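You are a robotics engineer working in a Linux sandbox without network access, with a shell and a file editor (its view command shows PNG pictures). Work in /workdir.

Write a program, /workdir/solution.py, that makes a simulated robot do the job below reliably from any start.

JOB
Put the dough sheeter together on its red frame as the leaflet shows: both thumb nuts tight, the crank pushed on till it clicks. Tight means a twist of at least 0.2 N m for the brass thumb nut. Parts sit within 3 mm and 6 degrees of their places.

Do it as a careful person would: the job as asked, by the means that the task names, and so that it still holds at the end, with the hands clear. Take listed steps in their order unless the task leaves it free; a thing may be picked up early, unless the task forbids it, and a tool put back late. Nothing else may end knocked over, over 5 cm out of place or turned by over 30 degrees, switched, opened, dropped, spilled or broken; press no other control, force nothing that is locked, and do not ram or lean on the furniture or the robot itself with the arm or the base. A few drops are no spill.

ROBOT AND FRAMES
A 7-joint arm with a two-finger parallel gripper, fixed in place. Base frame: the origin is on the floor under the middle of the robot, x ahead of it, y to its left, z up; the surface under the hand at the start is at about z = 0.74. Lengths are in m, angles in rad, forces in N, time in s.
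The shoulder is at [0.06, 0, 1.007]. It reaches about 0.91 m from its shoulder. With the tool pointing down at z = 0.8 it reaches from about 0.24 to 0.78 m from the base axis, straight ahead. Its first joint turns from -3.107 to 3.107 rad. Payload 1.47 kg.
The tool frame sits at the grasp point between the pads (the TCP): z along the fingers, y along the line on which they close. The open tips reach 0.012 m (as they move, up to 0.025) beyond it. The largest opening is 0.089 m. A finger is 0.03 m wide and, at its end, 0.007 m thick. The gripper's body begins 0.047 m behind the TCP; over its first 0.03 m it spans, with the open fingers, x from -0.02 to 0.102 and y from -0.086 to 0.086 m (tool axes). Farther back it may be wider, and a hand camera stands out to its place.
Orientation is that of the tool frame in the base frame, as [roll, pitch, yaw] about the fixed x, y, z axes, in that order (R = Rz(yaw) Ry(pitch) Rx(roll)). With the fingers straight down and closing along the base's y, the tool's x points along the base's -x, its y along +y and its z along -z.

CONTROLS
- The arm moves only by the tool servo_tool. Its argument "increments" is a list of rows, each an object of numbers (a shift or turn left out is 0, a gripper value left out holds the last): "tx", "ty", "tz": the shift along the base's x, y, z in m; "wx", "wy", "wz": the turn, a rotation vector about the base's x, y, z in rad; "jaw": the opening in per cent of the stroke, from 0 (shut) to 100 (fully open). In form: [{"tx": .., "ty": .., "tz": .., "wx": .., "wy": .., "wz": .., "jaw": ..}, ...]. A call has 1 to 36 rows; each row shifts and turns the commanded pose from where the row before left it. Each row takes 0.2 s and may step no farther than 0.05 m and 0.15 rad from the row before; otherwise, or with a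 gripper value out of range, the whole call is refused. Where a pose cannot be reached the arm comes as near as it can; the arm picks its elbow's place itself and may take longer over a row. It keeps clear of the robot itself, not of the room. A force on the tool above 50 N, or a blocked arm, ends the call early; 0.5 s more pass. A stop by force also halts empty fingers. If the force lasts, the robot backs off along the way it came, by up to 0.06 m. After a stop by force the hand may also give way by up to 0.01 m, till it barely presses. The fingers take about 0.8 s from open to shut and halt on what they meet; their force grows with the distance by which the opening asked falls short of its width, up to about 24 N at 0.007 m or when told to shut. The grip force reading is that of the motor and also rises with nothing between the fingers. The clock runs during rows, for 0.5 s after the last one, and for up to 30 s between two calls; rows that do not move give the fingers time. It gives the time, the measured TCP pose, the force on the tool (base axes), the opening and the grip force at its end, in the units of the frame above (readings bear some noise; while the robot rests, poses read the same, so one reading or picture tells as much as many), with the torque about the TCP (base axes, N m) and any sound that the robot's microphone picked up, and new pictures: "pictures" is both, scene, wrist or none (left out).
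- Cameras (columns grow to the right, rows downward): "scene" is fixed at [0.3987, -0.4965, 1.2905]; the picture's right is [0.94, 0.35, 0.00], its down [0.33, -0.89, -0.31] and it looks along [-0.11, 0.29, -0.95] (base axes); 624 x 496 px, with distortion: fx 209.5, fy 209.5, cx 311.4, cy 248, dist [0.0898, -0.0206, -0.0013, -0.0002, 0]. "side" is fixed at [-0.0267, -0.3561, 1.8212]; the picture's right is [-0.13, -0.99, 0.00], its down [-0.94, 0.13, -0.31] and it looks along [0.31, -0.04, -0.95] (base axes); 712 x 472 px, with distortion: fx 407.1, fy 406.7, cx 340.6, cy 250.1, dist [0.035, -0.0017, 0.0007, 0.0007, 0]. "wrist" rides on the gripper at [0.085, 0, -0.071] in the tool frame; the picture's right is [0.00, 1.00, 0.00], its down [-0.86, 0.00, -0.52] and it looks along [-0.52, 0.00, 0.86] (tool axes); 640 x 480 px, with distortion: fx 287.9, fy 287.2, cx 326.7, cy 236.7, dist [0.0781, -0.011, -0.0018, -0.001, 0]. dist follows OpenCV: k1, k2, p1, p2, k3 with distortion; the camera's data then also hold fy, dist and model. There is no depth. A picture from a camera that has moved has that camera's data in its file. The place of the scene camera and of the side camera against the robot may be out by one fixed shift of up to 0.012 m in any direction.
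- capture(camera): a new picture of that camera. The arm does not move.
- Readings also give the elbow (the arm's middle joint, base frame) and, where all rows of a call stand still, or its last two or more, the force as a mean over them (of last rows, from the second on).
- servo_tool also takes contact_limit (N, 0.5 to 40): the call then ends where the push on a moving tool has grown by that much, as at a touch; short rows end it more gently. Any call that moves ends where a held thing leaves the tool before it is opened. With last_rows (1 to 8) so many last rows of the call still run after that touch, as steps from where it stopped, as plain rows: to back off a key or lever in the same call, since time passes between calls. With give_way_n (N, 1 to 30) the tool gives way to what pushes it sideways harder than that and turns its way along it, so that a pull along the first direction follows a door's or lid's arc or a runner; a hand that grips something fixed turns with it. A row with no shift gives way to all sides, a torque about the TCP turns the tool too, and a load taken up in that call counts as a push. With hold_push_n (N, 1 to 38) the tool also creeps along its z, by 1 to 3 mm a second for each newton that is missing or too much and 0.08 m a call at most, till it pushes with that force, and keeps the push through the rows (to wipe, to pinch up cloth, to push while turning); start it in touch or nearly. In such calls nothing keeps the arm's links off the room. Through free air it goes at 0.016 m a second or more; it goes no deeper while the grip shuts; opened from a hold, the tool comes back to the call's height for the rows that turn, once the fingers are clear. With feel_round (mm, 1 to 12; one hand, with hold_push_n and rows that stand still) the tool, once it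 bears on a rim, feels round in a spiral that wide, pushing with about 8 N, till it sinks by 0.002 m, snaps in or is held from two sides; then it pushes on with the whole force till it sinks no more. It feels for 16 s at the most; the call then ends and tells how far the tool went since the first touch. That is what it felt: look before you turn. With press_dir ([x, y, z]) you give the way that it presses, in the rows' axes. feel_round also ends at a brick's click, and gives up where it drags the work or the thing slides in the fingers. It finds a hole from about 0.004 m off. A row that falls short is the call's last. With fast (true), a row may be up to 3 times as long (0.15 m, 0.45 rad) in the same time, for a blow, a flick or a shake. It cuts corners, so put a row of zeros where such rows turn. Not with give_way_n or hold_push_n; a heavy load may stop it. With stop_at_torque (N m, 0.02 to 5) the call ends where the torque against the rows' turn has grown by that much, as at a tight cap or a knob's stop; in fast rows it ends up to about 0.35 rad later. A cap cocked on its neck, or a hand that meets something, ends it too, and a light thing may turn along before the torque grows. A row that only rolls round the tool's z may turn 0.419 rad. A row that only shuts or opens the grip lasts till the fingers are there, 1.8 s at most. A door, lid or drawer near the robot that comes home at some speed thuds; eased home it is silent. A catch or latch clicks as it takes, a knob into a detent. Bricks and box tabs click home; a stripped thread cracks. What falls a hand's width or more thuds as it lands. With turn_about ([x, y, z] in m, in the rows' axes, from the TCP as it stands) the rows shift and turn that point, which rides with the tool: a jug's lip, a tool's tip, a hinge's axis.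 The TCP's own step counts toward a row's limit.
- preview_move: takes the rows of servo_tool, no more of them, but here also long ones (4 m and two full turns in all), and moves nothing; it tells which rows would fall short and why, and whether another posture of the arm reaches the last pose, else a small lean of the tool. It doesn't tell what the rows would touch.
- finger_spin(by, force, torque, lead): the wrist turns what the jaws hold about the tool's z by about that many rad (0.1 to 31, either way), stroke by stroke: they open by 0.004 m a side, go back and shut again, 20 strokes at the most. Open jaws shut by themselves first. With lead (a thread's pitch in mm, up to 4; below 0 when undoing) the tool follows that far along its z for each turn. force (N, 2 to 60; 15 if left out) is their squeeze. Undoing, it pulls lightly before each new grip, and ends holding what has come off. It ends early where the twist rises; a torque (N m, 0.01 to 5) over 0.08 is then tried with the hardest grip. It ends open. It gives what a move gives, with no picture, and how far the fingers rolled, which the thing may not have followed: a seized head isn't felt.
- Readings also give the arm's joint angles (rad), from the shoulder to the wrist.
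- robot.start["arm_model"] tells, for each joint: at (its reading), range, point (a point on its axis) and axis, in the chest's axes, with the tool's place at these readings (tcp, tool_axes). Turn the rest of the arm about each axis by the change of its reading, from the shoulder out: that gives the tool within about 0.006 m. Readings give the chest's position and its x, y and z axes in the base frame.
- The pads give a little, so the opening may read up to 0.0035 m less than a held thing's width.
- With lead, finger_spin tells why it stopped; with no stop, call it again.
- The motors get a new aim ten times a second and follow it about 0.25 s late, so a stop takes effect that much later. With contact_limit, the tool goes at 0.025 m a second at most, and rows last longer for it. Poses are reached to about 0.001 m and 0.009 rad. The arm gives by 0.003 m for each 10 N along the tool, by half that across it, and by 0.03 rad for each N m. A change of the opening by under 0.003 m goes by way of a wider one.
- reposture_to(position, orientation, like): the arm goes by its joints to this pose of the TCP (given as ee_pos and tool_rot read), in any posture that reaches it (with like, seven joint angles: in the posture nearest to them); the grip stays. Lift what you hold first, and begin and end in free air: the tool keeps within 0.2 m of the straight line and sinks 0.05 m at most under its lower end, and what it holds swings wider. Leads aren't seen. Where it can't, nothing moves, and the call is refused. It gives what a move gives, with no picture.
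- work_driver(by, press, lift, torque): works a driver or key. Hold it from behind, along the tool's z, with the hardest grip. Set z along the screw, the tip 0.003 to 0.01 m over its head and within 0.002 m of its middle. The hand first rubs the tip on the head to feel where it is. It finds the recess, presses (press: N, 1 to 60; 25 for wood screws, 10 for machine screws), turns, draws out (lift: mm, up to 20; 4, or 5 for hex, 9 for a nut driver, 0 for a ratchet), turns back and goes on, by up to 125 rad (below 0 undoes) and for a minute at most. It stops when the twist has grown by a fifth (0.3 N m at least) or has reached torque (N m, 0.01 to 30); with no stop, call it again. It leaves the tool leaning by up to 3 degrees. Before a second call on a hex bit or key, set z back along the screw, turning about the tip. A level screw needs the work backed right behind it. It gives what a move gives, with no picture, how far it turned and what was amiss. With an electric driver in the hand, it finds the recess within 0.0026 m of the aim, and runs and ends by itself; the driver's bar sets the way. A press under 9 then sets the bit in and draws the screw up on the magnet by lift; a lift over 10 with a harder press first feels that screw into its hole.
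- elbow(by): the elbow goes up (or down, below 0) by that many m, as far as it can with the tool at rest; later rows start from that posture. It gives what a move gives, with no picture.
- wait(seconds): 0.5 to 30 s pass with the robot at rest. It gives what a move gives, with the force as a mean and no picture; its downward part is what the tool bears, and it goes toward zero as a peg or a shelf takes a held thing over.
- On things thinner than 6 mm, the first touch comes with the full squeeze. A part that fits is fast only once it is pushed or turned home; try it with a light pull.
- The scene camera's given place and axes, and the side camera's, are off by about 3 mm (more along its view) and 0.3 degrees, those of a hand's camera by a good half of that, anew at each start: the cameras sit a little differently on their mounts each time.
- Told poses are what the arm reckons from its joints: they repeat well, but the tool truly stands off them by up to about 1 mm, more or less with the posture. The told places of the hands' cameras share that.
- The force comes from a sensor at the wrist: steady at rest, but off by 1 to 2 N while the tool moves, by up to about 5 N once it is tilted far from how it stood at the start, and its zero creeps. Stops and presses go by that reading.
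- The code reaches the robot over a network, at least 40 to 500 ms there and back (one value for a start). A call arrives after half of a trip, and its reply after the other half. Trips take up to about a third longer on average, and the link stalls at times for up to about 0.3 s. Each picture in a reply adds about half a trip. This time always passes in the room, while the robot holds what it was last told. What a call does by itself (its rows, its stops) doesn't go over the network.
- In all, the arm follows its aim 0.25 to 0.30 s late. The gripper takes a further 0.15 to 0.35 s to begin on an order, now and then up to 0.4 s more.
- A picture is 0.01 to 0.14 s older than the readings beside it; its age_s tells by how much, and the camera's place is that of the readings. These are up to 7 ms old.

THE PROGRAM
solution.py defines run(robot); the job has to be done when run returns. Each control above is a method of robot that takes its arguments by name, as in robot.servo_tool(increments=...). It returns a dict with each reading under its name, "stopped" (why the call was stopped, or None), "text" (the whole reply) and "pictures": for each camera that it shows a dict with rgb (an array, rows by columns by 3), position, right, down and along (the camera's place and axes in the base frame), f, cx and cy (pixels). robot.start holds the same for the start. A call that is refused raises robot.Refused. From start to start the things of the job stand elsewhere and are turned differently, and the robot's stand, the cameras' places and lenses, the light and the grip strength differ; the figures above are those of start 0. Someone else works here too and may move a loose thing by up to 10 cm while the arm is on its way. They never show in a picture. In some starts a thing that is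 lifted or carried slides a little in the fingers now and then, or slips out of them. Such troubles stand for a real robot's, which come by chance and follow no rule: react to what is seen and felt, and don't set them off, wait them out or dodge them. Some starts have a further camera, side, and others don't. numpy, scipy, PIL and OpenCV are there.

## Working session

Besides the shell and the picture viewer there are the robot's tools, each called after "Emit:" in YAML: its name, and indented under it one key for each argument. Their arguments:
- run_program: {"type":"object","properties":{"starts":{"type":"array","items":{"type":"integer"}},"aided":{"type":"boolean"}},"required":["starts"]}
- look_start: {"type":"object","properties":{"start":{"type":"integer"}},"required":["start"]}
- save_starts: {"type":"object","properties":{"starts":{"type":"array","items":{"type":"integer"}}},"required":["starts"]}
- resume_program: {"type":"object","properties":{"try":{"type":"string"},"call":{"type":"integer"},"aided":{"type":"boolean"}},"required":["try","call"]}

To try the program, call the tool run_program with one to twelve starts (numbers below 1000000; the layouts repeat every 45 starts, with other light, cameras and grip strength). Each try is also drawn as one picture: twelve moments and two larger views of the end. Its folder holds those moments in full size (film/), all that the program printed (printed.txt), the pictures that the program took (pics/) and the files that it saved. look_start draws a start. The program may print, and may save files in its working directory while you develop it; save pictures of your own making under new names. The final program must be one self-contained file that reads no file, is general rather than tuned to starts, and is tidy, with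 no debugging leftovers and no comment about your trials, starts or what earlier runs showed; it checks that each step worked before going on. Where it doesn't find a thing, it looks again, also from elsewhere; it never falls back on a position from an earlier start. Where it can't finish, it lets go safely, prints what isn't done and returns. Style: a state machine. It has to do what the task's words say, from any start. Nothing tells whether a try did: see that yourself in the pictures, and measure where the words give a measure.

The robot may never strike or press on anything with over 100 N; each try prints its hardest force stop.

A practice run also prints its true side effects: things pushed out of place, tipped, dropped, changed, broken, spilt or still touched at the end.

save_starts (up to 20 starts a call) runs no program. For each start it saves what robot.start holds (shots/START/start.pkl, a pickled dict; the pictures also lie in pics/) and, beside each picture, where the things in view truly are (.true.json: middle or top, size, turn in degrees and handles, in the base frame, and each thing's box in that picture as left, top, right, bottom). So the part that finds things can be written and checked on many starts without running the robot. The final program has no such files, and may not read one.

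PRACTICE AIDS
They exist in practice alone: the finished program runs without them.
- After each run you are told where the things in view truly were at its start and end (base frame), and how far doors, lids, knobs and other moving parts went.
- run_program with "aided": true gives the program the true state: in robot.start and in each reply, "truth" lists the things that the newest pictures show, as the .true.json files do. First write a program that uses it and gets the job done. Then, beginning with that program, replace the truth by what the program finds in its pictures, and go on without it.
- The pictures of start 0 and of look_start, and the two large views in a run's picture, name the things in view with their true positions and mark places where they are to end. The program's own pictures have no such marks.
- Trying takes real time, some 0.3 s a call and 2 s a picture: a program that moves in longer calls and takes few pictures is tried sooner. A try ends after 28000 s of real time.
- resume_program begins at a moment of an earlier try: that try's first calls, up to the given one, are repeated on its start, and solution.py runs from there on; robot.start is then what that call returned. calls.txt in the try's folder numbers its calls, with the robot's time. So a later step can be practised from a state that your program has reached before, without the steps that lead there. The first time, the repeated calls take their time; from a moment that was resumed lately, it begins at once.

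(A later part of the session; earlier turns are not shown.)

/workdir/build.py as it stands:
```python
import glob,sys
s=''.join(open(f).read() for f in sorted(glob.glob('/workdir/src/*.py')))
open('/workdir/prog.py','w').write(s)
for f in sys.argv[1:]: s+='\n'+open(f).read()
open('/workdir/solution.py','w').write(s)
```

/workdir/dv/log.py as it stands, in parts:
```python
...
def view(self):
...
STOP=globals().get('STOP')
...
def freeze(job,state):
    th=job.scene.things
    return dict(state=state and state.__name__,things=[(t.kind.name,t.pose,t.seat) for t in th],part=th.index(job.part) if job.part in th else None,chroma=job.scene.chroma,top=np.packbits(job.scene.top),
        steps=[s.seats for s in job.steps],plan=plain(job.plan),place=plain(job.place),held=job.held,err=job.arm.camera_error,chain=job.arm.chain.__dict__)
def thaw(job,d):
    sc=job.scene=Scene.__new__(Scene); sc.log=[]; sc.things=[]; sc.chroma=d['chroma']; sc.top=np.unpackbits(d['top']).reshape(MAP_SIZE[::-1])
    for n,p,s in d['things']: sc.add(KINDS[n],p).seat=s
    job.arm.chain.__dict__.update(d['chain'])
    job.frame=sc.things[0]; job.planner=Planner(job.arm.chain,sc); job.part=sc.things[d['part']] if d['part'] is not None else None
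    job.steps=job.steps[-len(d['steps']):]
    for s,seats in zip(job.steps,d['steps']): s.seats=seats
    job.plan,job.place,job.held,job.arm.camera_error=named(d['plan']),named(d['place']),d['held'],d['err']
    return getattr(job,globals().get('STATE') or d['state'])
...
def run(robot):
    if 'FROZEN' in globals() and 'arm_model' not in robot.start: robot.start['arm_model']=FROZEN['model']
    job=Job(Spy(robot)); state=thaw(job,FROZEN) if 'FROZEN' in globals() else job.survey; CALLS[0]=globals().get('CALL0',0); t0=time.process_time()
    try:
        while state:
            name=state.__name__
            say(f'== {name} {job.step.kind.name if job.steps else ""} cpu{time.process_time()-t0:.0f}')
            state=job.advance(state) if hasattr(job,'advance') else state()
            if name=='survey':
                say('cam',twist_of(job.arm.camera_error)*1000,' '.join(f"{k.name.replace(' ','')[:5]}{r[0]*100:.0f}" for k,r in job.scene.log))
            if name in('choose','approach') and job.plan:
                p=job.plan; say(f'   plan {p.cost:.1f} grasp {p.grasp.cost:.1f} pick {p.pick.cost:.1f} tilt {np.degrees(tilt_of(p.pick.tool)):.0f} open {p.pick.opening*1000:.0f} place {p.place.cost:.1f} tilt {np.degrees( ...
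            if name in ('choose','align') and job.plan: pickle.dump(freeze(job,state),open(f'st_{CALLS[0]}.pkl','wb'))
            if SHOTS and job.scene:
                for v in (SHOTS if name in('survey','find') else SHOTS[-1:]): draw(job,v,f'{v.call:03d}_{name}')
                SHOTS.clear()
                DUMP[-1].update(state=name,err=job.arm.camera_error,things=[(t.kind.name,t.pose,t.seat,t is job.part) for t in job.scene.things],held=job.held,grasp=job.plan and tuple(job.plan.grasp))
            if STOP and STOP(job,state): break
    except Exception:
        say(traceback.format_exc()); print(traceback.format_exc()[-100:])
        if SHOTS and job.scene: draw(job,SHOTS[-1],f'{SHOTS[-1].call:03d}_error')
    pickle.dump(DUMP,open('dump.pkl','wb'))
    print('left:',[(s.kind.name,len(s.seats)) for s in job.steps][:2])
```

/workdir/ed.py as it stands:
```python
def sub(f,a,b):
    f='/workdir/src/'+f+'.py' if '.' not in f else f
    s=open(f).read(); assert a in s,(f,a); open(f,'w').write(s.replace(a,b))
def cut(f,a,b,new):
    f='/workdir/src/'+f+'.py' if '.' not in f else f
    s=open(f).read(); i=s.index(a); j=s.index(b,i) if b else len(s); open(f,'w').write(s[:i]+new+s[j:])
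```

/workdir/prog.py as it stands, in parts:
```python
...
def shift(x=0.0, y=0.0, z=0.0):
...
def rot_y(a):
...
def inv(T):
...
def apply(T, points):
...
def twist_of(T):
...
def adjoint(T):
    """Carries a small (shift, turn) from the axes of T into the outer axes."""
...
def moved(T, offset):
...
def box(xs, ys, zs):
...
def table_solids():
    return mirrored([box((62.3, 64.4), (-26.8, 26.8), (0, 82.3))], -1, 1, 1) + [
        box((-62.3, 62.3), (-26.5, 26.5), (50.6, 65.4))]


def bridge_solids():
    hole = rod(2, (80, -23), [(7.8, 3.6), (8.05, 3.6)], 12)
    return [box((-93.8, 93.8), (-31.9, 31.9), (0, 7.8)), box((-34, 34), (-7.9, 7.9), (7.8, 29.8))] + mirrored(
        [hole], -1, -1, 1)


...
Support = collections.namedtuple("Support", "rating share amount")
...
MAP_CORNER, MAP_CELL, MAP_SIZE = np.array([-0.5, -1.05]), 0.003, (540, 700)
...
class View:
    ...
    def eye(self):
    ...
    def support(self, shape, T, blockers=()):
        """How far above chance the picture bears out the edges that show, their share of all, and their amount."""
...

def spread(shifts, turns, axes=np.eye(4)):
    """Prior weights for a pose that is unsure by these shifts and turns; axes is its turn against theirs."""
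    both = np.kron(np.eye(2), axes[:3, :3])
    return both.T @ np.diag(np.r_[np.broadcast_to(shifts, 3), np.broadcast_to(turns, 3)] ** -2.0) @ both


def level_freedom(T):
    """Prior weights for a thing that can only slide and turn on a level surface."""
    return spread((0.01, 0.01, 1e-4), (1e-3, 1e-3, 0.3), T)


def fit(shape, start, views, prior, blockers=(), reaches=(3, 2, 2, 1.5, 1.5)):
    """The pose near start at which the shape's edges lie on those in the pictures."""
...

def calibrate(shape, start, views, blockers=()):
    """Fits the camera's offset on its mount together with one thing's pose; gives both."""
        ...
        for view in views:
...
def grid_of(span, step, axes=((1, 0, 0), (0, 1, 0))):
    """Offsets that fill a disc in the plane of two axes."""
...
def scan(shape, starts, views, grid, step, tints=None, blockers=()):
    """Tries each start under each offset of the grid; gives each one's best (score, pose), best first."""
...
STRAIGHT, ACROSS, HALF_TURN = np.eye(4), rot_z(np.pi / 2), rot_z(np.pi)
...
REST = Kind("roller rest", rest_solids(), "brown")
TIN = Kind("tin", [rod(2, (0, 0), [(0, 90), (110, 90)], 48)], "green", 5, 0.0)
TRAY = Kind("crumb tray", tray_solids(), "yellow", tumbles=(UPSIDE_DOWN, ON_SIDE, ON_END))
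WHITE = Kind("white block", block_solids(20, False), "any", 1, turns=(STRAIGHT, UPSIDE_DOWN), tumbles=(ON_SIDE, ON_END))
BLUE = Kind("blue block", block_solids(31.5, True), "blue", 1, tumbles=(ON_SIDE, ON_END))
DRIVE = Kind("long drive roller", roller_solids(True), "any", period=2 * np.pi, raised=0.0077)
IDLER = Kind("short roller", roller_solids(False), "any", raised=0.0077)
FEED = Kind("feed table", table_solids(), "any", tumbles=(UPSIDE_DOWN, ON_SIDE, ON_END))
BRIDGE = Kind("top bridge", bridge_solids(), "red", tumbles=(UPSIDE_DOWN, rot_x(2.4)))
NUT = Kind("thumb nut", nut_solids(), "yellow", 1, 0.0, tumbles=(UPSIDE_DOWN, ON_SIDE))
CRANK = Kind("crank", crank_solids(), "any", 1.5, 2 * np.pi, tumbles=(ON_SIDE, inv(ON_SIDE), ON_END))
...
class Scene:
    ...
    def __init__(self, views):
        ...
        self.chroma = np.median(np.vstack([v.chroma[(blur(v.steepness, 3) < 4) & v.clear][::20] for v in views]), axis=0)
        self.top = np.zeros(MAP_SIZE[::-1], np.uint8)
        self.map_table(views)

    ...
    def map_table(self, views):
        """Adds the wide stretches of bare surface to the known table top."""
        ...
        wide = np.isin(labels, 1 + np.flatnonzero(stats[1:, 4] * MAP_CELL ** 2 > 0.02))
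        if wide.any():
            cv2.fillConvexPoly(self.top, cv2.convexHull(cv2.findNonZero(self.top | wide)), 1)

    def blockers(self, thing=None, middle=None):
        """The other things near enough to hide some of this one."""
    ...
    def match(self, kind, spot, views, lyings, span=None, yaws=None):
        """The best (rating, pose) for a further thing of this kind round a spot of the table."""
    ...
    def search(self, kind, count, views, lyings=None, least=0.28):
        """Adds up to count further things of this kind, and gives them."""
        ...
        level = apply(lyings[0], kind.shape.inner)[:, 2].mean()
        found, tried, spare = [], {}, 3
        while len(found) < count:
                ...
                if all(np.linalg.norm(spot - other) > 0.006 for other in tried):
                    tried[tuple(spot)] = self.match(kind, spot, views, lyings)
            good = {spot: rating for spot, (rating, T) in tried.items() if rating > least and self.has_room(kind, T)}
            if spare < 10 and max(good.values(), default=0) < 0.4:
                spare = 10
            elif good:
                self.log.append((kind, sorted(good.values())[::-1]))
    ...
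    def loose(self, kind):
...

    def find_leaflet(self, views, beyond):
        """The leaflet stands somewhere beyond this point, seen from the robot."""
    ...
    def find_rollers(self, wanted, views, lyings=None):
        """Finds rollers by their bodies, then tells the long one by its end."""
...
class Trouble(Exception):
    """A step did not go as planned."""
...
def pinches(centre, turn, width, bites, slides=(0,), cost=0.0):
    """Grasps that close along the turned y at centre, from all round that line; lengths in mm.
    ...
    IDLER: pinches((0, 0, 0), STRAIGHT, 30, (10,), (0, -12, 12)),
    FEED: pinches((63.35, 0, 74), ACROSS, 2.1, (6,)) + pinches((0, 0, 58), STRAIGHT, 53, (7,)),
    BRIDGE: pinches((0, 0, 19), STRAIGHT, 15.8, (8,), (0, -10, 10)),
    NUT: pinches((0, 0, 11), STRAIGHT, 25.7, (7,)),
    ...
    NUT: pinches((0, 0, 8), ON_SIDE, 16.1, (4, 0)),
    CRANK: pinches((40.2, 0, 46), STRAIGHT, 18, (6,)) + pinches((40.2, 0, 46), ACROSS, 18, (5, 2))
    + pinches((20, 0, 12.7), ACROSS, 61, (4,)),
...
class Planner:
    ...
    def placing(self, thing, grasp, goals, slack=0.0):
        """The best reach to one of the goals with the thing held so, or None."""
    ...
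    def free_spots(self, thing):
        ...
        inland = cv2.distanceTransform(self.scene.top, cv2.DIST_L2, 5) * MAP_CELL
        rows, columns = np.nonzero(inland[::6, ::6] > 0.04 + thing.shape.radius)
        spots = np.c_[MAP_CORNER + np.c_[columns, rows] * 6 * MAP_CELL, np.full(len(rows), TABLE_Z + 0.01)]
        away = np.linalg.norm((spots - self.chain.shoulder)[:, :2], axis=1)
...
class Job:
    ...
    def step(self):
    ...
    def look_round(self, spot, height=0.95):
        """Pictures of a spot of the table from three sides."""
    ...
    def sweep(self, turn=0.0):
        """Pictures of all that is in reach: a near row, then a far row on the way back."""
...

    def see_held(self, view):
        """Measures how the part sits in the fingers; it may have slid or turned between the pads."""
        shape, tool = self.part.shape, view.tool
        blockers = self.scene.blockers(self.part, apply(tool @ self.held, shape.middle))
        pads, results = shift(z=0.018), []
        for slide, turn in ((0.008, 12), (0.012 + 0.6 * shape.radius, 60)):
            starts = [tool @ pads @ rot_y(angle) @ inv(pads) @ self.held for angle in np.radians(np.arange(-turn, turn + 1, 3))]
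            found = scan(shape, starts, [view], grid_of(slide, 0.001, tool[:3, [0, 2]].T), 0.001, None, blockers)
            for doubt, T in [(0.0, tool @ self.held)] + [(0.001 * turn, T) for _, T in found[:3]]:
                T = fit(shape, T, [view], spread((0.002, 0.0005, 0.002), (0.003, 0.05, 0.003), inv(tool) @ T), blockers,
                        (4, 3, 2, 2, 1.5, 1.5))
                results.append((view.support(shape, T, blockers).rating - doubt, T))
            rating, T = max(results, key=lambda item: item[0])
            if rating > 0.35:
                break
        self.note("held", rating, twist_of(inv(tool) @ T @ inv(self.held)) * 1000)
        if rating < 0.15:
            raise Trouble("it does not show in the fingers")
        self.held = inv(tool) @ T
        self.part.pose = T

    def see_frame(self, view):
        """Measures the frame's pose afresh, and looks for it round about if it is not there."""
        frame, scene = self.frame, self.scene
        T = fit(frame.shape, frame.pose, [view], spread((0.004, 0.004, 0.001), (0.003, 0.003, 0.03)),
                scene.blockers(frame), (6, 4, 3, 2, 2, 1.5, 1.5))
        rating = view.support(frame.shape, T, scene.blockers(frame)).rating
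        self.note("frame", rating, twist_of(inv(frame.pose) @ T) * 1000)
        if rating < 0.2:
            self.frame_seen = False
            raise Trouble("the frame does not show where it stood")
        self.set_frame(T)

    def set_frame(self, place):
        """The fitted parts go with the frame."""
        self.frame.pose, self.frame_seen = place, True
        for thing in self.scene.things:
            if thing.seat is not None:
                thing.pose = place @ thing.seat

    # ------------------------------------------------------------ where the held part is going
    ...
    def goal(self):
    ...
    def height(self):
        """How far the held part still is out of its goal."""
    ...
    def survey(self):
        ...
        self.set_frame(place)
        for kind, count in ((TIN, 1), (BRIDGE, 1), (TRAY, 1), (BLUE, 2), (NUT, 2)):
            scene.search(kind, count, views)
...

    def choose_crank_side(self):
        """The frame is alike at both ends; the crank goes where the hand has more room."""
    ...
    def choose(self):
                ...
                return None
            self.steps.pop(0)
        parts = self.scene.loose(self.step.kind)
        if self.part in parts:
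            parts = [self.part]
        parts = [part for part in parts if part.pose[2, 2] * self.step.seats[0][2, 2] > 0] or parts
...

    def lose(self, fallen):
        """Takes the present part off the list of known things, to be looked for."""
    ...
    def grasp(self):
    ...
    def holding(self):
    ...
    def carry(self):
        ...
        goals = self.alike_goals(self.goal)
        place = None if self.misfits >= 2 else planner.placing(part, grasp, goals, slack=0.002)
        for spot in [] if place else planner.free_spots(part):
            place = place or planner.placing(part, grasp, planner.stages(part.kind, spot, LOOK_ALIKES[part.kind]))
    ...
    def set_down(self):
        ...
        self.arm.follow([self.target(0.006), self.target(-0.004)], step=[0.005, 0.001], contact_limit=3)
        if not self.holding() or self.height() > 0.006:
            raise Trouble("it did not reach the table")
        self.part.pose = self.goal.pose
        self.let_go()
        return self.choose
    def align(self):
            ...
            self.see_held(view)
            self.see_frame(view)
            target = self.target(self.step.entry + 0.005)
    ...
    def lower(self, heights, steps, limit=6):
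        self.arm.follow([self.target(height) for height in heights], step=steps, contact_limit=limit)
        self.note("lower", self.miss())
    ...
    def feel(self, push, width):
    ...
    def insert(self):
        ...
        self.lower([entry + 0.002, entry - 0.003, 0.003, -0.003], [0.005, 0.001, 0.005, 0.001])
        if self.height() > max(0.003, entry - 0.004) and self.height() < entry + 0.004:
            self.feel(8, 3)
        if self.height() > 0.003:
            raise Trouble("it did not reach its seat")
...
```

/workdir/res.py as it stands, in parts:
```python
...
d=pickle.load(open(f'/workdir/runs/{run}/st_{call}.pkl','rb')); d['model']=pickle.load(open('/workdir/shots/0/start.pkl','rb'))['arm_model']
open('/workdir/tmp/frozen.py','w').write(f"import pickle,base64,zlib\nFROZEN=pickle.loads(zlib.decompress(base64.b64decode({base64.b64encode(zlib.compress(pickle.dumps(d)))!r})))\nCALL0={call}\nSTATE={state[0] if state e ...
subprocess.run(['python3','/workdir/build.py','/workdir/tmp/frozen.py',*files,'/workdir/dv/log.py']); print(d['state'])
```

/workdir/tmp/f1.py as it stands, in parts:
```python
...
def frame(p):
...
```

View /workdir/tmp/a.png

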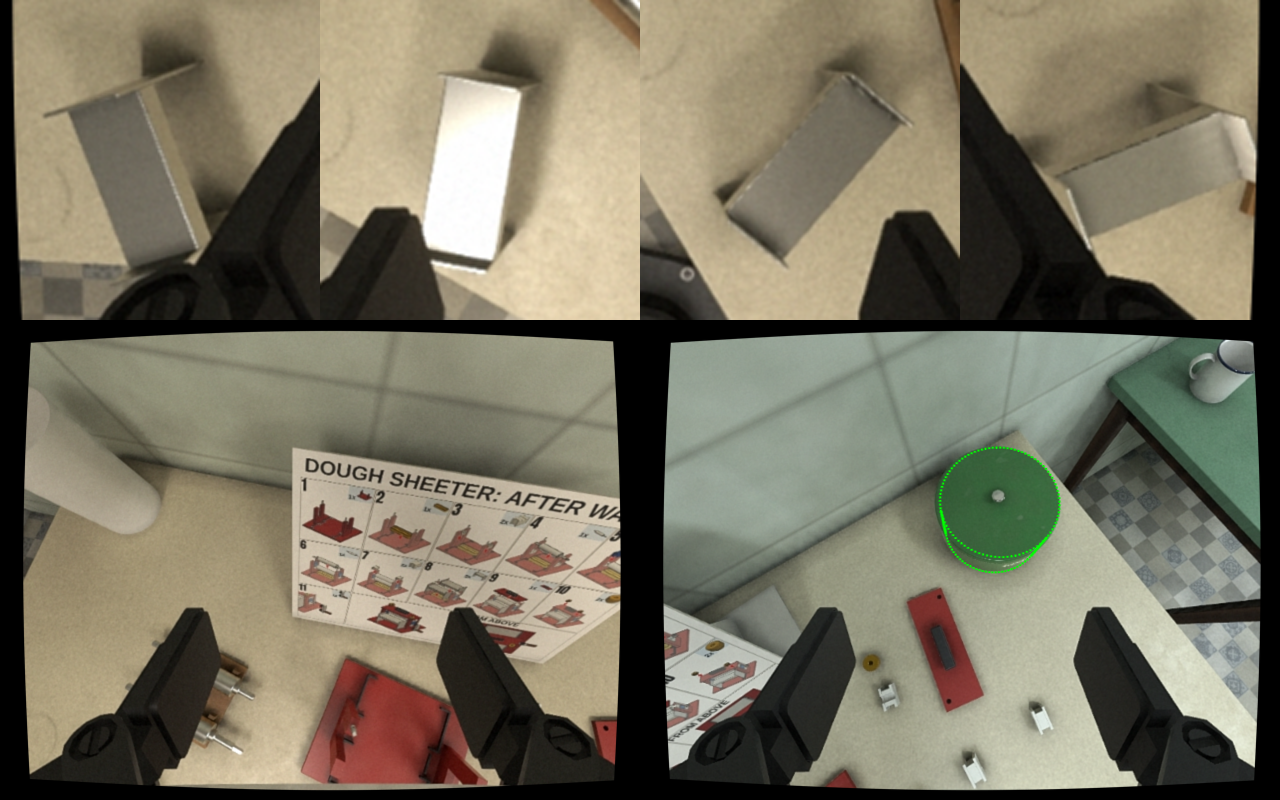

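```bash
cd /workdir && cat > tmp/e.py <<'E'
import sys; sys.path.insert(0,'/workdir')
from ed import *
sub('c_models','box((62.3, 64.4), (-26.8, 26.8), (0, 82.3))','box((62.2, 64.8), (-26.8, 26.8), (0, 82.3))')
sub('c_models','box((-62.3, 62.3), (-26.5, 26.5), (50.6, 65.4))','box((-62.2, 62.2), (-26.5, 26.5), (50.6, 65.4))')
sub('c_models','box((-34, 34), (-7.9, 7.9), (7.8, 29.8))','box((-34.3, 34.3), (-8.5, 8.5), (7.8, 29.8))')
sub('g_plan','pinches((63.35, 0, 74), ACROSS, 2.1, (6,))','pinches((63.5, 0, 74), ACROSS, 3, (6,), (0, -6, 6))')
sub('g_plan','63.35','63.5'); sub('g_plan','ACROSS, 2.1','ACROSS, 3'); sub('g_plan','STRAIGHT, 15.8,','STRAIGHT, 18,')
cut('d_vision','def spread(','def level_freedom','''def spread(shifts, turns, axes=np.eye(4)):
    """Prior weights for a pose that is unsure by these shifts and turns; axes is that pose in their frame."""
    carry = adjoint(axes)
    return carry.T @ np.diag(np.r_[np.broadcast_to(shifts, 3), np.broadcast_to(turns, 3)] ** -2.0) @ carry


''')
sub('d_vision','(1e-3, 1e-3, 0.3), T)','(1e-3, 1e-3, 0.3), moved(T, -T[:3, 3]))')
sub('d_vision','''def calibrate(''','''def backing(shape, T, views, blockers=()):
    """The support of several pictures taken together."""
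    rating, share, amount = np.array([view.support(shape, T, blockers) for view in views]).T
    return Support(rating @ amount / max(amount.sum(), 1e-6), share.max(), amount.sum())


def calibrate(''')
sub('e_scene','''                    tried[tuple(spot)] = self.match(kind, spot, views, lyings)
''','''                    tried[tuple(spot)] = self.match(kind, spot, views, lyings, 0.005 + reach * kind.shape.radius)
''')
sub('e_scene','found, tried, spare = [], {}, 3','found, tried, spare, reach = [], {}, 3, 0.4')
sub('e_scene','''                spare = 10
''','''                spare, reach, tried = 10, 0.8, {spot: tried[spot] for spot in good}
''')
sub('e_scene','''        if wide.any():
''','''        self.bare[wide] = 1
        if wide.any():
''')
sub('e_scene','''        self.top = np.zeros(MAP_SIZE[::-1], np.uint8)
''','''        self.top, self.bare = np.zeros((2, *MAP_SIZE[::-1]), np.uint8)
''')
sub('e_scene','''    def blockers(self''','''    def mark_taken(self, spot):
        cv2.circle(self.bare, ((spot[:2] - MAP_CORNER) / MAP_CELL).astype(int).tolist(), 15, 0, -1)

    def blockers(self''')
sub('g_plan','''        rows, columns = np.nonzero(inland[::6, ::6] > 0.04 + thing.shape.radius)
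''','''        bare = cv2.distanceTransform(self.scene.bare, cv2.DIST_L2, 5) * MAP_CELL
        rows, columns = np.nonzero((np.minimum(inland - 0.04, bare - 0.005) > thing.shape.radius)[::6, ::6])
''')
cut('h_job','    def see_held(','    def set_frame(','''    def see_held(self, view):
        """Measures how the part sits in the fingers; it may have slid or turned between the pads."""
        shape, tool, start = self.part.shape, view.tool, view.tool @ self.held
        blockers = self.scene.blockers(self.part, apply(start, shape.middle))
        pads = tool @ shift(z=0.018)
        ray = apply(inv(pads), view.eye)
        sight = pads @ rot_y(np.arctan2(ray[0], ray[2]))

        def settle(T, depth, turn, doubt):
            prior = spread((0.001, 0.0005, depth), (0.004, turn, 0.004), inv(sight) @ T)
            T = fit(shape, T, [view], prior, blockers, (4, 3, 2, 2, 1.5, 1.5))
            return view.support(shape, T, blockers).rating - doubt, T

        results = [settle(start, 0.00005, 0.001, 0.0)]
        if np.linalg.norm((inv(pads) @ results[0][1] @ inv(start) @ pads)[[0, 2], 3]) > 0.0015:
            results = []
        for slide, turn in ((0.008, 12), (0.012 + 0.6 * shape.radius, 60)):
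            starts = [pads @ rot_y(angle) @ inv(pads) @ start for angle in np.radians(np.arange(-turn, turn + 1, 3))]
            found = scan(shape, starts, [view], grid_of(slide, 0.001, tool[:3, [0, 2]].T), 0.001, None, blockers)
            results += [settle(T, 0.002, 0.05, 0.07 + 0.0005 * turn) for T in [start] + [T for _, T in found[:3]]]
            rating, T = max(results, key=lambda item: item[0])
            if rating > 0.3:
                break
        self.note("held", rating, twist_of(inv(pads) @ T @ inv(start) @ pads) * 1000, np.array([r[0] for r in results]))
        if rating < 0.12:
            raise Trouble("it does not show in the fingers")
        self.held = inv(tool) @ T
        self.part.pose = T

    def see_frame(self, views):
        """Measures the frame's pose afresh, as far as it shows."""
        shape, start, blockers = self.frame.shape, self.frame.pose, self.scene.blockers(self.frame)
        steady = fit(shape, start, views, spread((3e-4, 3e-4, 2e-4), (5e-4, 5e-4, 1e-3)), blockers, (4, 3, 2, 2, 1.5, 1.5))
        rating, _, amount = backing(shape, steady, views, blockers)
        self.note("frame", rating, amount, twist_of(inv(start) @ steady) * 1000)
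        if amount < 40:
            return
        pushed = fit(shape, start, views, level_freedom(start), blockers, (12, 8, 6, 4, 3, 2, 1.5, 1.5))
        pushed_rating = backing(shape, pushed, views, blockers).rating
        if max(rating, pushed_rating) < 0.17:
            self.frame_seen = False
            raise Trouble("the frame does not show where it stood")
        self.set_frame(pushed if pushed_rating > rating + 0.07 else steady)

''')
sub('h_job','self.see_frame(view)','self.see_frame([view])')
cut('h_job','        for kind, count in ((TIN, 1)','    def choose_crank_side(','''        for turn in (0.25, -0.25, None):
            if scene.find_parts(views) or turn is None:
                break
            views += self.sweep(turn)
            scene.map_table(views)
        self.searches = 0
        return self.choose_crank_side

''')
sub('e_scene','''    def find_leaflet(''','''    def find_parts(self, views):
        """Adds what is still unknown of the things laid out; tells whether all parts are known."""
        counts = {TIN: 1, BRIDGE: 1, TRAY: 1, BLUE: 2, NUT: 2, DRIVE: 1, IDLER: 1, REST: 1, FEED: 2, CRANK: 1, WHITE: 4}
        for kind, count in counts.items():
            if kind is DRIVE:
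                self.find_rollers([roller for roller in (DRIVE, IDLER) if not self.loose(roller)], views)
            elif kind is not IDLER:
                self.search(kind, count - len(self.loose(kind)), views, least=0.15 if kind in (TIN, REST) else 0.3)
        return all(len(self.loose(kind)) >= count for kind, count in counts.items() if kind not in (TIN, REST))

    def find_leaflet(''')
sub('h_job','''        place = None if self.misfits >= 2 else planner.placing(part, grasp, goals, slack=0.002)
''','''        slide = twist_of(self.held @ self.plan.grasp.pose)
        if self.misfits >= 2:
            place = None
        elif self.misfits == 0 and np.linalg.norm(slide[:3]) < 0.002 and np.linalg.norm(slide[3:]) < 0.03:
            place = self.place
        else:
            place = planner.placing(part, grasp, goals, slack=0.002)
''')
sub('h_job','''        if not self.holding() or self.height() > 0.006:
''','''        if not self.holding() or self.height() > 0.006:
            self.scene.mark_taken(apply(self.goal.pose, self.part.shape.middle))
            self.misfits = 2
''')
sub('h_job','step=steps, contact_limit=limit)','step=steps, contact_limit=limit, give_way_n=3)')
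sub('h_job','''        if self.height() > max(0.003, entry - 0.004) and self.height() < entry + 0.004:
            self.feel(8, 3)
''','''        if 0.003 < self.height() < entry + 0.005:
            self.feel(8, 3)
''')
sub('h_job','''            self.steps.pop(0)
''','''            self.steps.pop(0)
            if self.step.kind is BRIDGE:
                return self.review
''')
sub('h_job','''    def lose(self''','''    def review(self):
        """Looks the frame over before the bridge hides it."""
        self.see_frame(self.look_round(self.frame.middle, 0.97))
        return self.choose

    def lose(self''')
sub('/workdir/dv/log.py',"top=np.packbits(job.scene.top),","top=np.packbits(job.scene.top),bare=np.packbits(job.scene.bare),")
sub('/workdir/dv/log.py',"    for n,p,s in d['things']","    sc.bare=np.unpackbits(d.get('bare',d['top'])).reshape(MAP_SIZE[::-1]); job.frame_seen=True\n    for n,p,s in d['things']")
sub('/workdir/dv/log.py',"name in('survey','find')","name in('survey','find','review')")
sub('/workdir/dv/log.py',"            if STOP and STOP(job,state): break","            if STOP and STOP(job,state) or job.setbacks>globals().get('SB',6): break")
E
python3 tmp/e.py && ls runs/014_start2/st_* | tr '\n' ' ' && tail -c 300 runs/014_start2/calls.txt && python3 res.py 014_start2 182 review && python3 -c "import solution"
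```

```text
runs/014_start2/st_102.pkl runs/014_start2/st_111.pkl runs/014_start2/st_115.pkl runs/014_start2/st_124.pkl runs/014_start2/st_128.pkl runs/014_start2/st_137.pkl runs/014_start2/st_141.pkl runs/014_start2/st_150.pkl runs/014_start2/st_154.pkl runs/014_start2/st_163.pkl runs/014_start2/st_168.pkl runs/014_start2/st_177.pkl runs/014_start2/st_182.pkl runs/014_start2/st_189.pkl runs/014_start2/st_23.pkl runs/014_start2/st_34.pkl runs/014_start2/st_43.pkl runs/014_start2/st_47.pkl runs/014_start2/st_57.pkl runs/014_start2/st_61.pkl runs/014_start2/st_72.pkl runs/014_start2/st_76.pkl runs/014_start2/st_85.pkl runs/014_start2/st_89.pkl runs/014_start2/st_98.pkl 
247 748.5 s servo_tool
248 753.0 s servo_tool
249 757.4 s servo_tool
250 761.8 s servo_tool
251 762.9 s servo_tool
252 764.5 s servo_tool
253 768.9 s servo_tool
254 773.4 s servo_tool
255 777.2 s servo_tool
256 778.2 s servo_tool
257 779.7 s servo_tool
258 784.1 s servo_tool
259 788.6 s servo_tool
approach
```

Emit:
resume_program:
  try: "014_start2"
  call: 182

```text
start 2: the program ran to its end; ended at 652 s after 40 calls; force stops 0; side effects: sheeter nut is still touched; picture: runs/015_start2/film.png
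truly, at the start (base frame, m): sheeter frame middle [0.487, -0.024, 0.81], turned -84.0 degrees; crumb tray middle [0.308, -0.214, 0.749], turned 150.0 degrees; long drive roller middle [0.523, 0.228, 0.763], turned -31.0 degrees; short roller middle [0.59, 0.2, 0.763], turned -31.0 degrees; white bearing block middle [0.638, -0.232, 0.75], turned -102.0 degrees; white bearing block middle [0.48, -0.289, 0.75], turned -93.0 degrees; blue gap block middle [0.31, -0.086, 0.756], turned -166.0 degrees; feed table middle [0.355, 0.203, 0.781], turned -75.0 degrees; white bearing block middle [0.482, -0.197, 0.75], turned -66.0 degrees; white bearing block middle [0.482, -0.414, 0.75], turned -101.0 degrees; blue gap block middle [0.288, -0.456, 0.756], turned -32.0 degrees; feed table middle [0.505, 0.447, 0.781], turned -37.0 degrees; top bridge middle [0.655, -0.344, 0.755], turned 170.0 degrees; brass thumb nut middle [0.697, -0.233, 0.748], turned -1.0 degrees; brass thumb nut middle [0.399, -0.182, 0.748], turned -21.0 degrees; crank middle [0.632, 0.023, 0.771], turned 67.0 degrees
truly, at the end (base frame, m): sheeter frame middle [0.487, -0.024, 0.81], turned -85.0 degrees; crumb tray middle [0.487, -0.025, 0.761], turned 95.0 degrees; long drive roller middle [0.488, -0.034, 0.804], turned 5.0 degrees; short roller middle [0.488, -0.024, 0.835], turned -175.0 degrees; white bearing block middle [0.495, -0.104, 0.794], turned -85.0 degrees; white bearing block middle [0.48, 0.055, 0.845], turned -84.0 degrees; blue gap block middle [0.48, 0.056, 0.82], turned -85.0 degrees; feed table middle [0.437, -0.029, 0.793], turned -85.0 degrees; white bearing block middle [0.479, 0.056, 0.794], turned -85.0 degrees; white bearing block middle [0.494, -0.103, 0.845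], turned -85.0 degrees; blue gap block middle [0.495, -0.103, 0.82], turned 95.0 degrees; feed table middle [0.536, -0.02, 0.793], turned -85.0 degrees; top bridge middle [0.487, -0.023, 0.871], turned 95.0 degrees; brass thumb nut middle [0.698, -0.232, 0.911], turned -1.0 degrees; brass thumb nut middle [0.399, -0.182, 0.748], turned -21.0 degrees; crank middle [0.632, 0.023, 0.771], turned 67.0 degrees
thumb nut, carry: there is no place for it as it is held
thumb nut, carry: there is no place for it as it is held
thumb nut, carry: there is no place for it as it is held
thumb nut, carry: there is no place for it as it is held
thumb nut, carry: there is no place for it as it is held
thumb nut, carry: there is no place for it as it is held
thumb nut, carry: there is no place for it as it is held
left: [('thumb nut', 2), ('crank', 1)]
```

```bash
cd /workdir && ls runs | tail -2; python3 lg.py 015 180-300 | cut -c1-330
```

```text
014_start2
015_start2
##### 015_start2
 #183 t564.9 servo18 [486.7 -22.5 969.2] F [-0.3 -0.3 0.6] M [0.04 -0.05 0. ] w88.3  PIC 
 #184 t569.3 servo17 [486.8 -22.6 971.2] F [0. 0.2 0.6] M [-0.03 -0.01 0. ] w88.3 q357 [-0.04 -0.01 0. ] el 1.3 PIC 
 #185 t573.8 servo17 [487. -22.8 969.1] F [-0.2 0.1 1.2] M [0. -0.03 0. ] w88.3  PIC 
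 frame 0.48 546.36 [-0.02 -0.63 -0.3 0.08 -0.03 0.09]
== choose top bridge cpu2
 plan 0.3 grasp 0.0 pick 0.1 tilt 0 open 34 place 0.2 tilt 0
== approach top bridge cpu2
 #186 t581.0 servo18 [654.4 -341.9 828.8] F [-0.1 -0.2 1. ] M [0.03 0. 0. ] w33.5 q357 [-0.4 0.36 -0.5 ] el 1.14 
 #187 t582.3 servo2 [654.3 -341.6 828.9] F [-0.2 0. 1.1] M [-0.01 -0.03 0. ] w33.5 q357 [-0.41 0.35 -0.5 ] el 1.14 PIC 
 look 0.44 [-0.78 0.07 0.11 -0.07 -0.28 0.46]
 plan 0.3 grasp 0.0 pick 0.1 tilt 0 open 34 place 0.2 tilt 0
== grasp top bridge cpu2
 #188 t584.0 servo1 [655. -342.7 809. ] F [0.3 0. 0.7] M [-0.01 0.05 0.01] w33.5  
 #189 t586.2 servo7 {cl: 8} [656.7 -341.7 777. ] F [0.2 0.4 1. ] M [-0.04 0.03 0. ] w33.5  
 #190 t587.9 servo1 [656.1 -341.8 776.2] F [-0.2 0.1 0.9] M [-0.09 -0.13 -0.01] w18.0  
 #191 t590.1 servo7 [655.9 -341.7 816.2] F [0. -0.3 -2.1] M [0.03 -0.01 0. ] w18.0  PIC 
== carry top bridge cpu2
 held 0.51 [0.15 -0.92 0.16 1.58 -0.71 0.15] [0.51 0.46 0.46 0.46 0.45]
 #192 t594.7 servo16 [486.2 -23.7 956.4] F [-0.6 0.1 -2.2] M [-0.02 -0.09 0. ] w18.0  PIC 
== align top bridge cpu3
 held 0.56 [-0.4 0.75 -0.32 -5.89 -1.46 -1.73] [0.56 0.46 0.43 0.22 0.39]
 frame 0.7 15.71 [0.43 0. 0.02 0. 0. -0.1 ]
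 miss [-0.17 -0.72 64.58 -6.68 0.6 8.05]
 #193 t598.0 servo9 {cl: 8} [485.9 -23.9 919.9] F [-0.1 0.1 -1.8] M [-0.04 0. 0.02] w18.0  PIC 
 held 0.41 [1.57 -0.12 -0.25 -1.87 -13.12 1.69] [0.39 0.3 0.41 0.4 0.23]
 frame 0.58 51.49 [0.53 0.24 -0.04 0.01 0.04 0.39]
 miss [0.77 -0.8 28.38 -0.33 15.73 -0.94]
 #194 t600.0 servo2 {cl: 8} [486.8 -22.6 920.1] F [-0.1 -0.4 -1.9] M [0.05 -0.01 0. ] w18.0 q357 [-0.56 -0.09 1.5 ] el 1.3 
== insert top bridge cpu4
 #195 t604.4 servo18 {cl: 6, give_way_n: 3} [486.4 -23.4 892.4] F [0.1 -1. -1.9] M [-0.01 -0.03 -0.03] w18.0  stopped in row 18: TOUCH
 lower [0.87 -0.31 0.89 -3.52 1.73 -1.02]
== release top bridge cpu4
 #196 t605.9 servo3 {give_way_n: 2} [486.6 -23.3 892.6] F [-0.2 -0.2 -2.3] M [-0.03 -0.04 0.01] w18.0  
 #197 t607.3 servo1 [486.7 -23.3 892.7] F [-0.2 0.1 0.7] M [-0.02 -0.02 0.01] w32.5  
 #198 t609.6 servo7 [486.3 -23. 942.4] F [0. 0. 0.7] M [-0.02 0.01 0. ] w32.5 q357 [-0.54 -0.1 1.5 ] el 1.3 PIC 
== check top bridge cpu4
 frame 0.6 93.46 [0.14 0.11 -0. -0.01 0.02 0.24]
 check [0.54 0.76 252.84] [-0.86 0.09 0.24 5.5 1.56 0.09]
== choose top bridge cpu4
 plan 0.0 grasp 0.0 pick 0.0 tilt 0 open 42 place 0.0 tilt 0
== approach thumb nut cpu4
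 #199 t614.3 servo12 [697.4 -231.5 815.2] F [-0.1 0. 1.2] M [-0.01 -0.01 0. ] w41.5  
 #200 t615.6 servo2 [696.8 -230.3 814.2] F [0. 0. 1.3] M [-0.01 -0.01 -0.02] w41.5  PIC 
 look 0.5 [0.37 -0.57 -0. -0. -0.01 13.09]
 plan 0.0 grasp 0.0 pick 0.0 tilt 0 open 42 place 0.0 tilt 0
== grasp thumb nut cpu5
 #201 t617.1 servo1 [698.3 -232. 794.3] F [0. 0.1 1.4] M [-0.03 -0.01 0. ] w41.5  
 #202 t619.2 servo6 {cl: 8} [697.6 -231.2 767.7] F [0.4 -0.2 1. ] M [0.02 0.05 0.01] w41.5 q357 [-0.34 0.33 0. ] el 1.13 
 #203 t621.4 servo1 [697.6 -231.4 768.1] F [-0.2 -0.2 1. ] M [-0.01 -0.01 0.01] w26.0 q357 [-0.34 0.33 0. ] el 1.13 
 #204 t623.7 servo7 [697.2 -231. 807.9] F [-0.5 0.2 0.6] M [-0.04 -0.07 0.01] w26.0  PIC 
== carry thumb nut cpu5
 held 0.45 [2.84 -0.58 -3.27 0. 95.88 -0.09] [0.43 0.36 0.45 0.44 0.36]
!! thumb nut, carry: there is no place for it as it is held
== recover thumb nut cpu5
 #205 t629.2 servo20 [696.9 -231.3 907.8] F [-0.1 0. 0.4] M [0.01 0. 0.01] w26.0  
 #206 t630.6 servo2 [697.1 -231.4 929.7] F [-0.4 -0.1 0.4] M [0. -0.05 0.01] w26.0  
== carry thumb nut cpu5
 #207 t631.8 servo1 [697.2 -231.3 929.8] F [-0.2 0. 0.4] M [-0.02 -0.02 0.01] w26.0  PIC 
 held 0.54 [0.1 -0.18 0.09 0.03 -0.01 -0.04] [0.54 0.45 0.46 0.45 0.46]
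!! thumb nut, carry: there is no place for it as it is held
== recover thumb nut cpu6
 #208 t633.6 servo1 [697.2 -231.3 929.8] F [0.2 0. 0.3] M [-0.02 0.04 0.01] w26.0  
 #209 t634.6 servo1 [697.2 -231.3 929.8] F [0.1 0. 0.2] M [-0.02 0. 0.01] w26.0  
== carry thumb nut cpu6
 #210 t635.9 servo1 [697.2 -231.3 929.8] F [0.1 -0.1 0.4] M [0. 0.03 0.01] w26.0  PIC 
 held 0.54 [-0.04 -0.16 -0.04 0.04 -0.01 -0.04] [0.54 0.46 0.46 0.47 0.43]
!! thumb nut, carry: there is no place for it as it is held
== recover thumb nut cpu7
 #211 t637.7 servo1 [697.2 -231.3 929.8] F [0. -0.3 0.4] M [0.03 0. 0.01] w26.0  
 #212 t638.7 servo1 [697.3 -231. 930.7] F [0.1 -0.1 0.3] M [-0.01 0.03 0.01] w26.0  
== carry thumb nut cpu7
 #213 t639.8 servo1 [697.3 -231. 930.7] F [-0.2 0.2 0.3] M [-0.05 -0.02 0.01] w26.0  PIC 
 held 0.5 [0.07 -0.01 0.07 -0.03 -0.01 0.02] [0.5 0.42 0.45 0.45 0.34]
!! thumb nut, carry: there is no place for it as it is held
== recover thumb nut cpu7
 #214 t641.5 servo1 [697.3 -231. 930.7] F [-0.1 0. 0.2] M [-0.02 -0.01 0.01] w26.0  
 #215 t642.6 servo1 [697.3 -231. 930.7] F [0. 0.1 0.3] M [-0.03 0.01 0.01] w26.0  
== carry thumb nut cpu7
 #216 t643.7 servo1 [697.3 -231. 930.7] F [-0.1 0. 0.4] M [-0.02 -0.01 0. ] w26.0  PIC 
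 held 0.51 [-0. -0.04 -0. -0.08 -0.01 0.01] [0.51 0.4 0.42 0.44 0.34]
!! thumb nut, carry: there is no place for it as it is held
== recover thumb nut cpu8
 #217 t645.5 servo1 [697.3 -231. 930.7] F [0. -0.2 0.3] M [0.01 0.02 0.01] w26.0  
 #218 t646.6 servo1 [697.3 -231. 930.7] F [-0.2 0.1 0.3] M [-0.04 -0.01 0.01] w26.0  
== carry thumb nut cpu8
 #219 t647.7 servo1 [697.3 -231. 930.7] F [-0.3 -0.4 0.5] M [0.05 -0.04 0. ] w26.0  PIC 
 held 0.52 [0.01 -0.02 0.01 -0.08 -0.01 0.03] [0.52 0.44 0.44 0.47 0.39]
!! thumb nut, carry: there is no place for it as it is held
== recover thumb nut cpu8
 #220 t649.5 servo1 [697.3 -231. 930.7] F [-0.5 0. 0.4] M [0. -0.06 0. ] w26.0  
 #221 t650.5 servo1 [697.3 -231. 930.7] F [0. -0.1 0.4] M [0. 0.01 0.01] w26.0  
== carry thumb nut cpu8
 #222 t651.6 servo1 [697.3 -231. 930.7] F [-0.3 0. 0.5] M [-0.01 -0.04 0.01] w26.0  PIC 
 held 0.49 [-0. -0.08 -0. -0.08 -0.01 0.01] [0.49 0.41 0.41 0.41 0.38]
!! thumb nut, carry: there is no place for it as it is held
!! left: [(thumb nut, 2), (crank, 1)]
```

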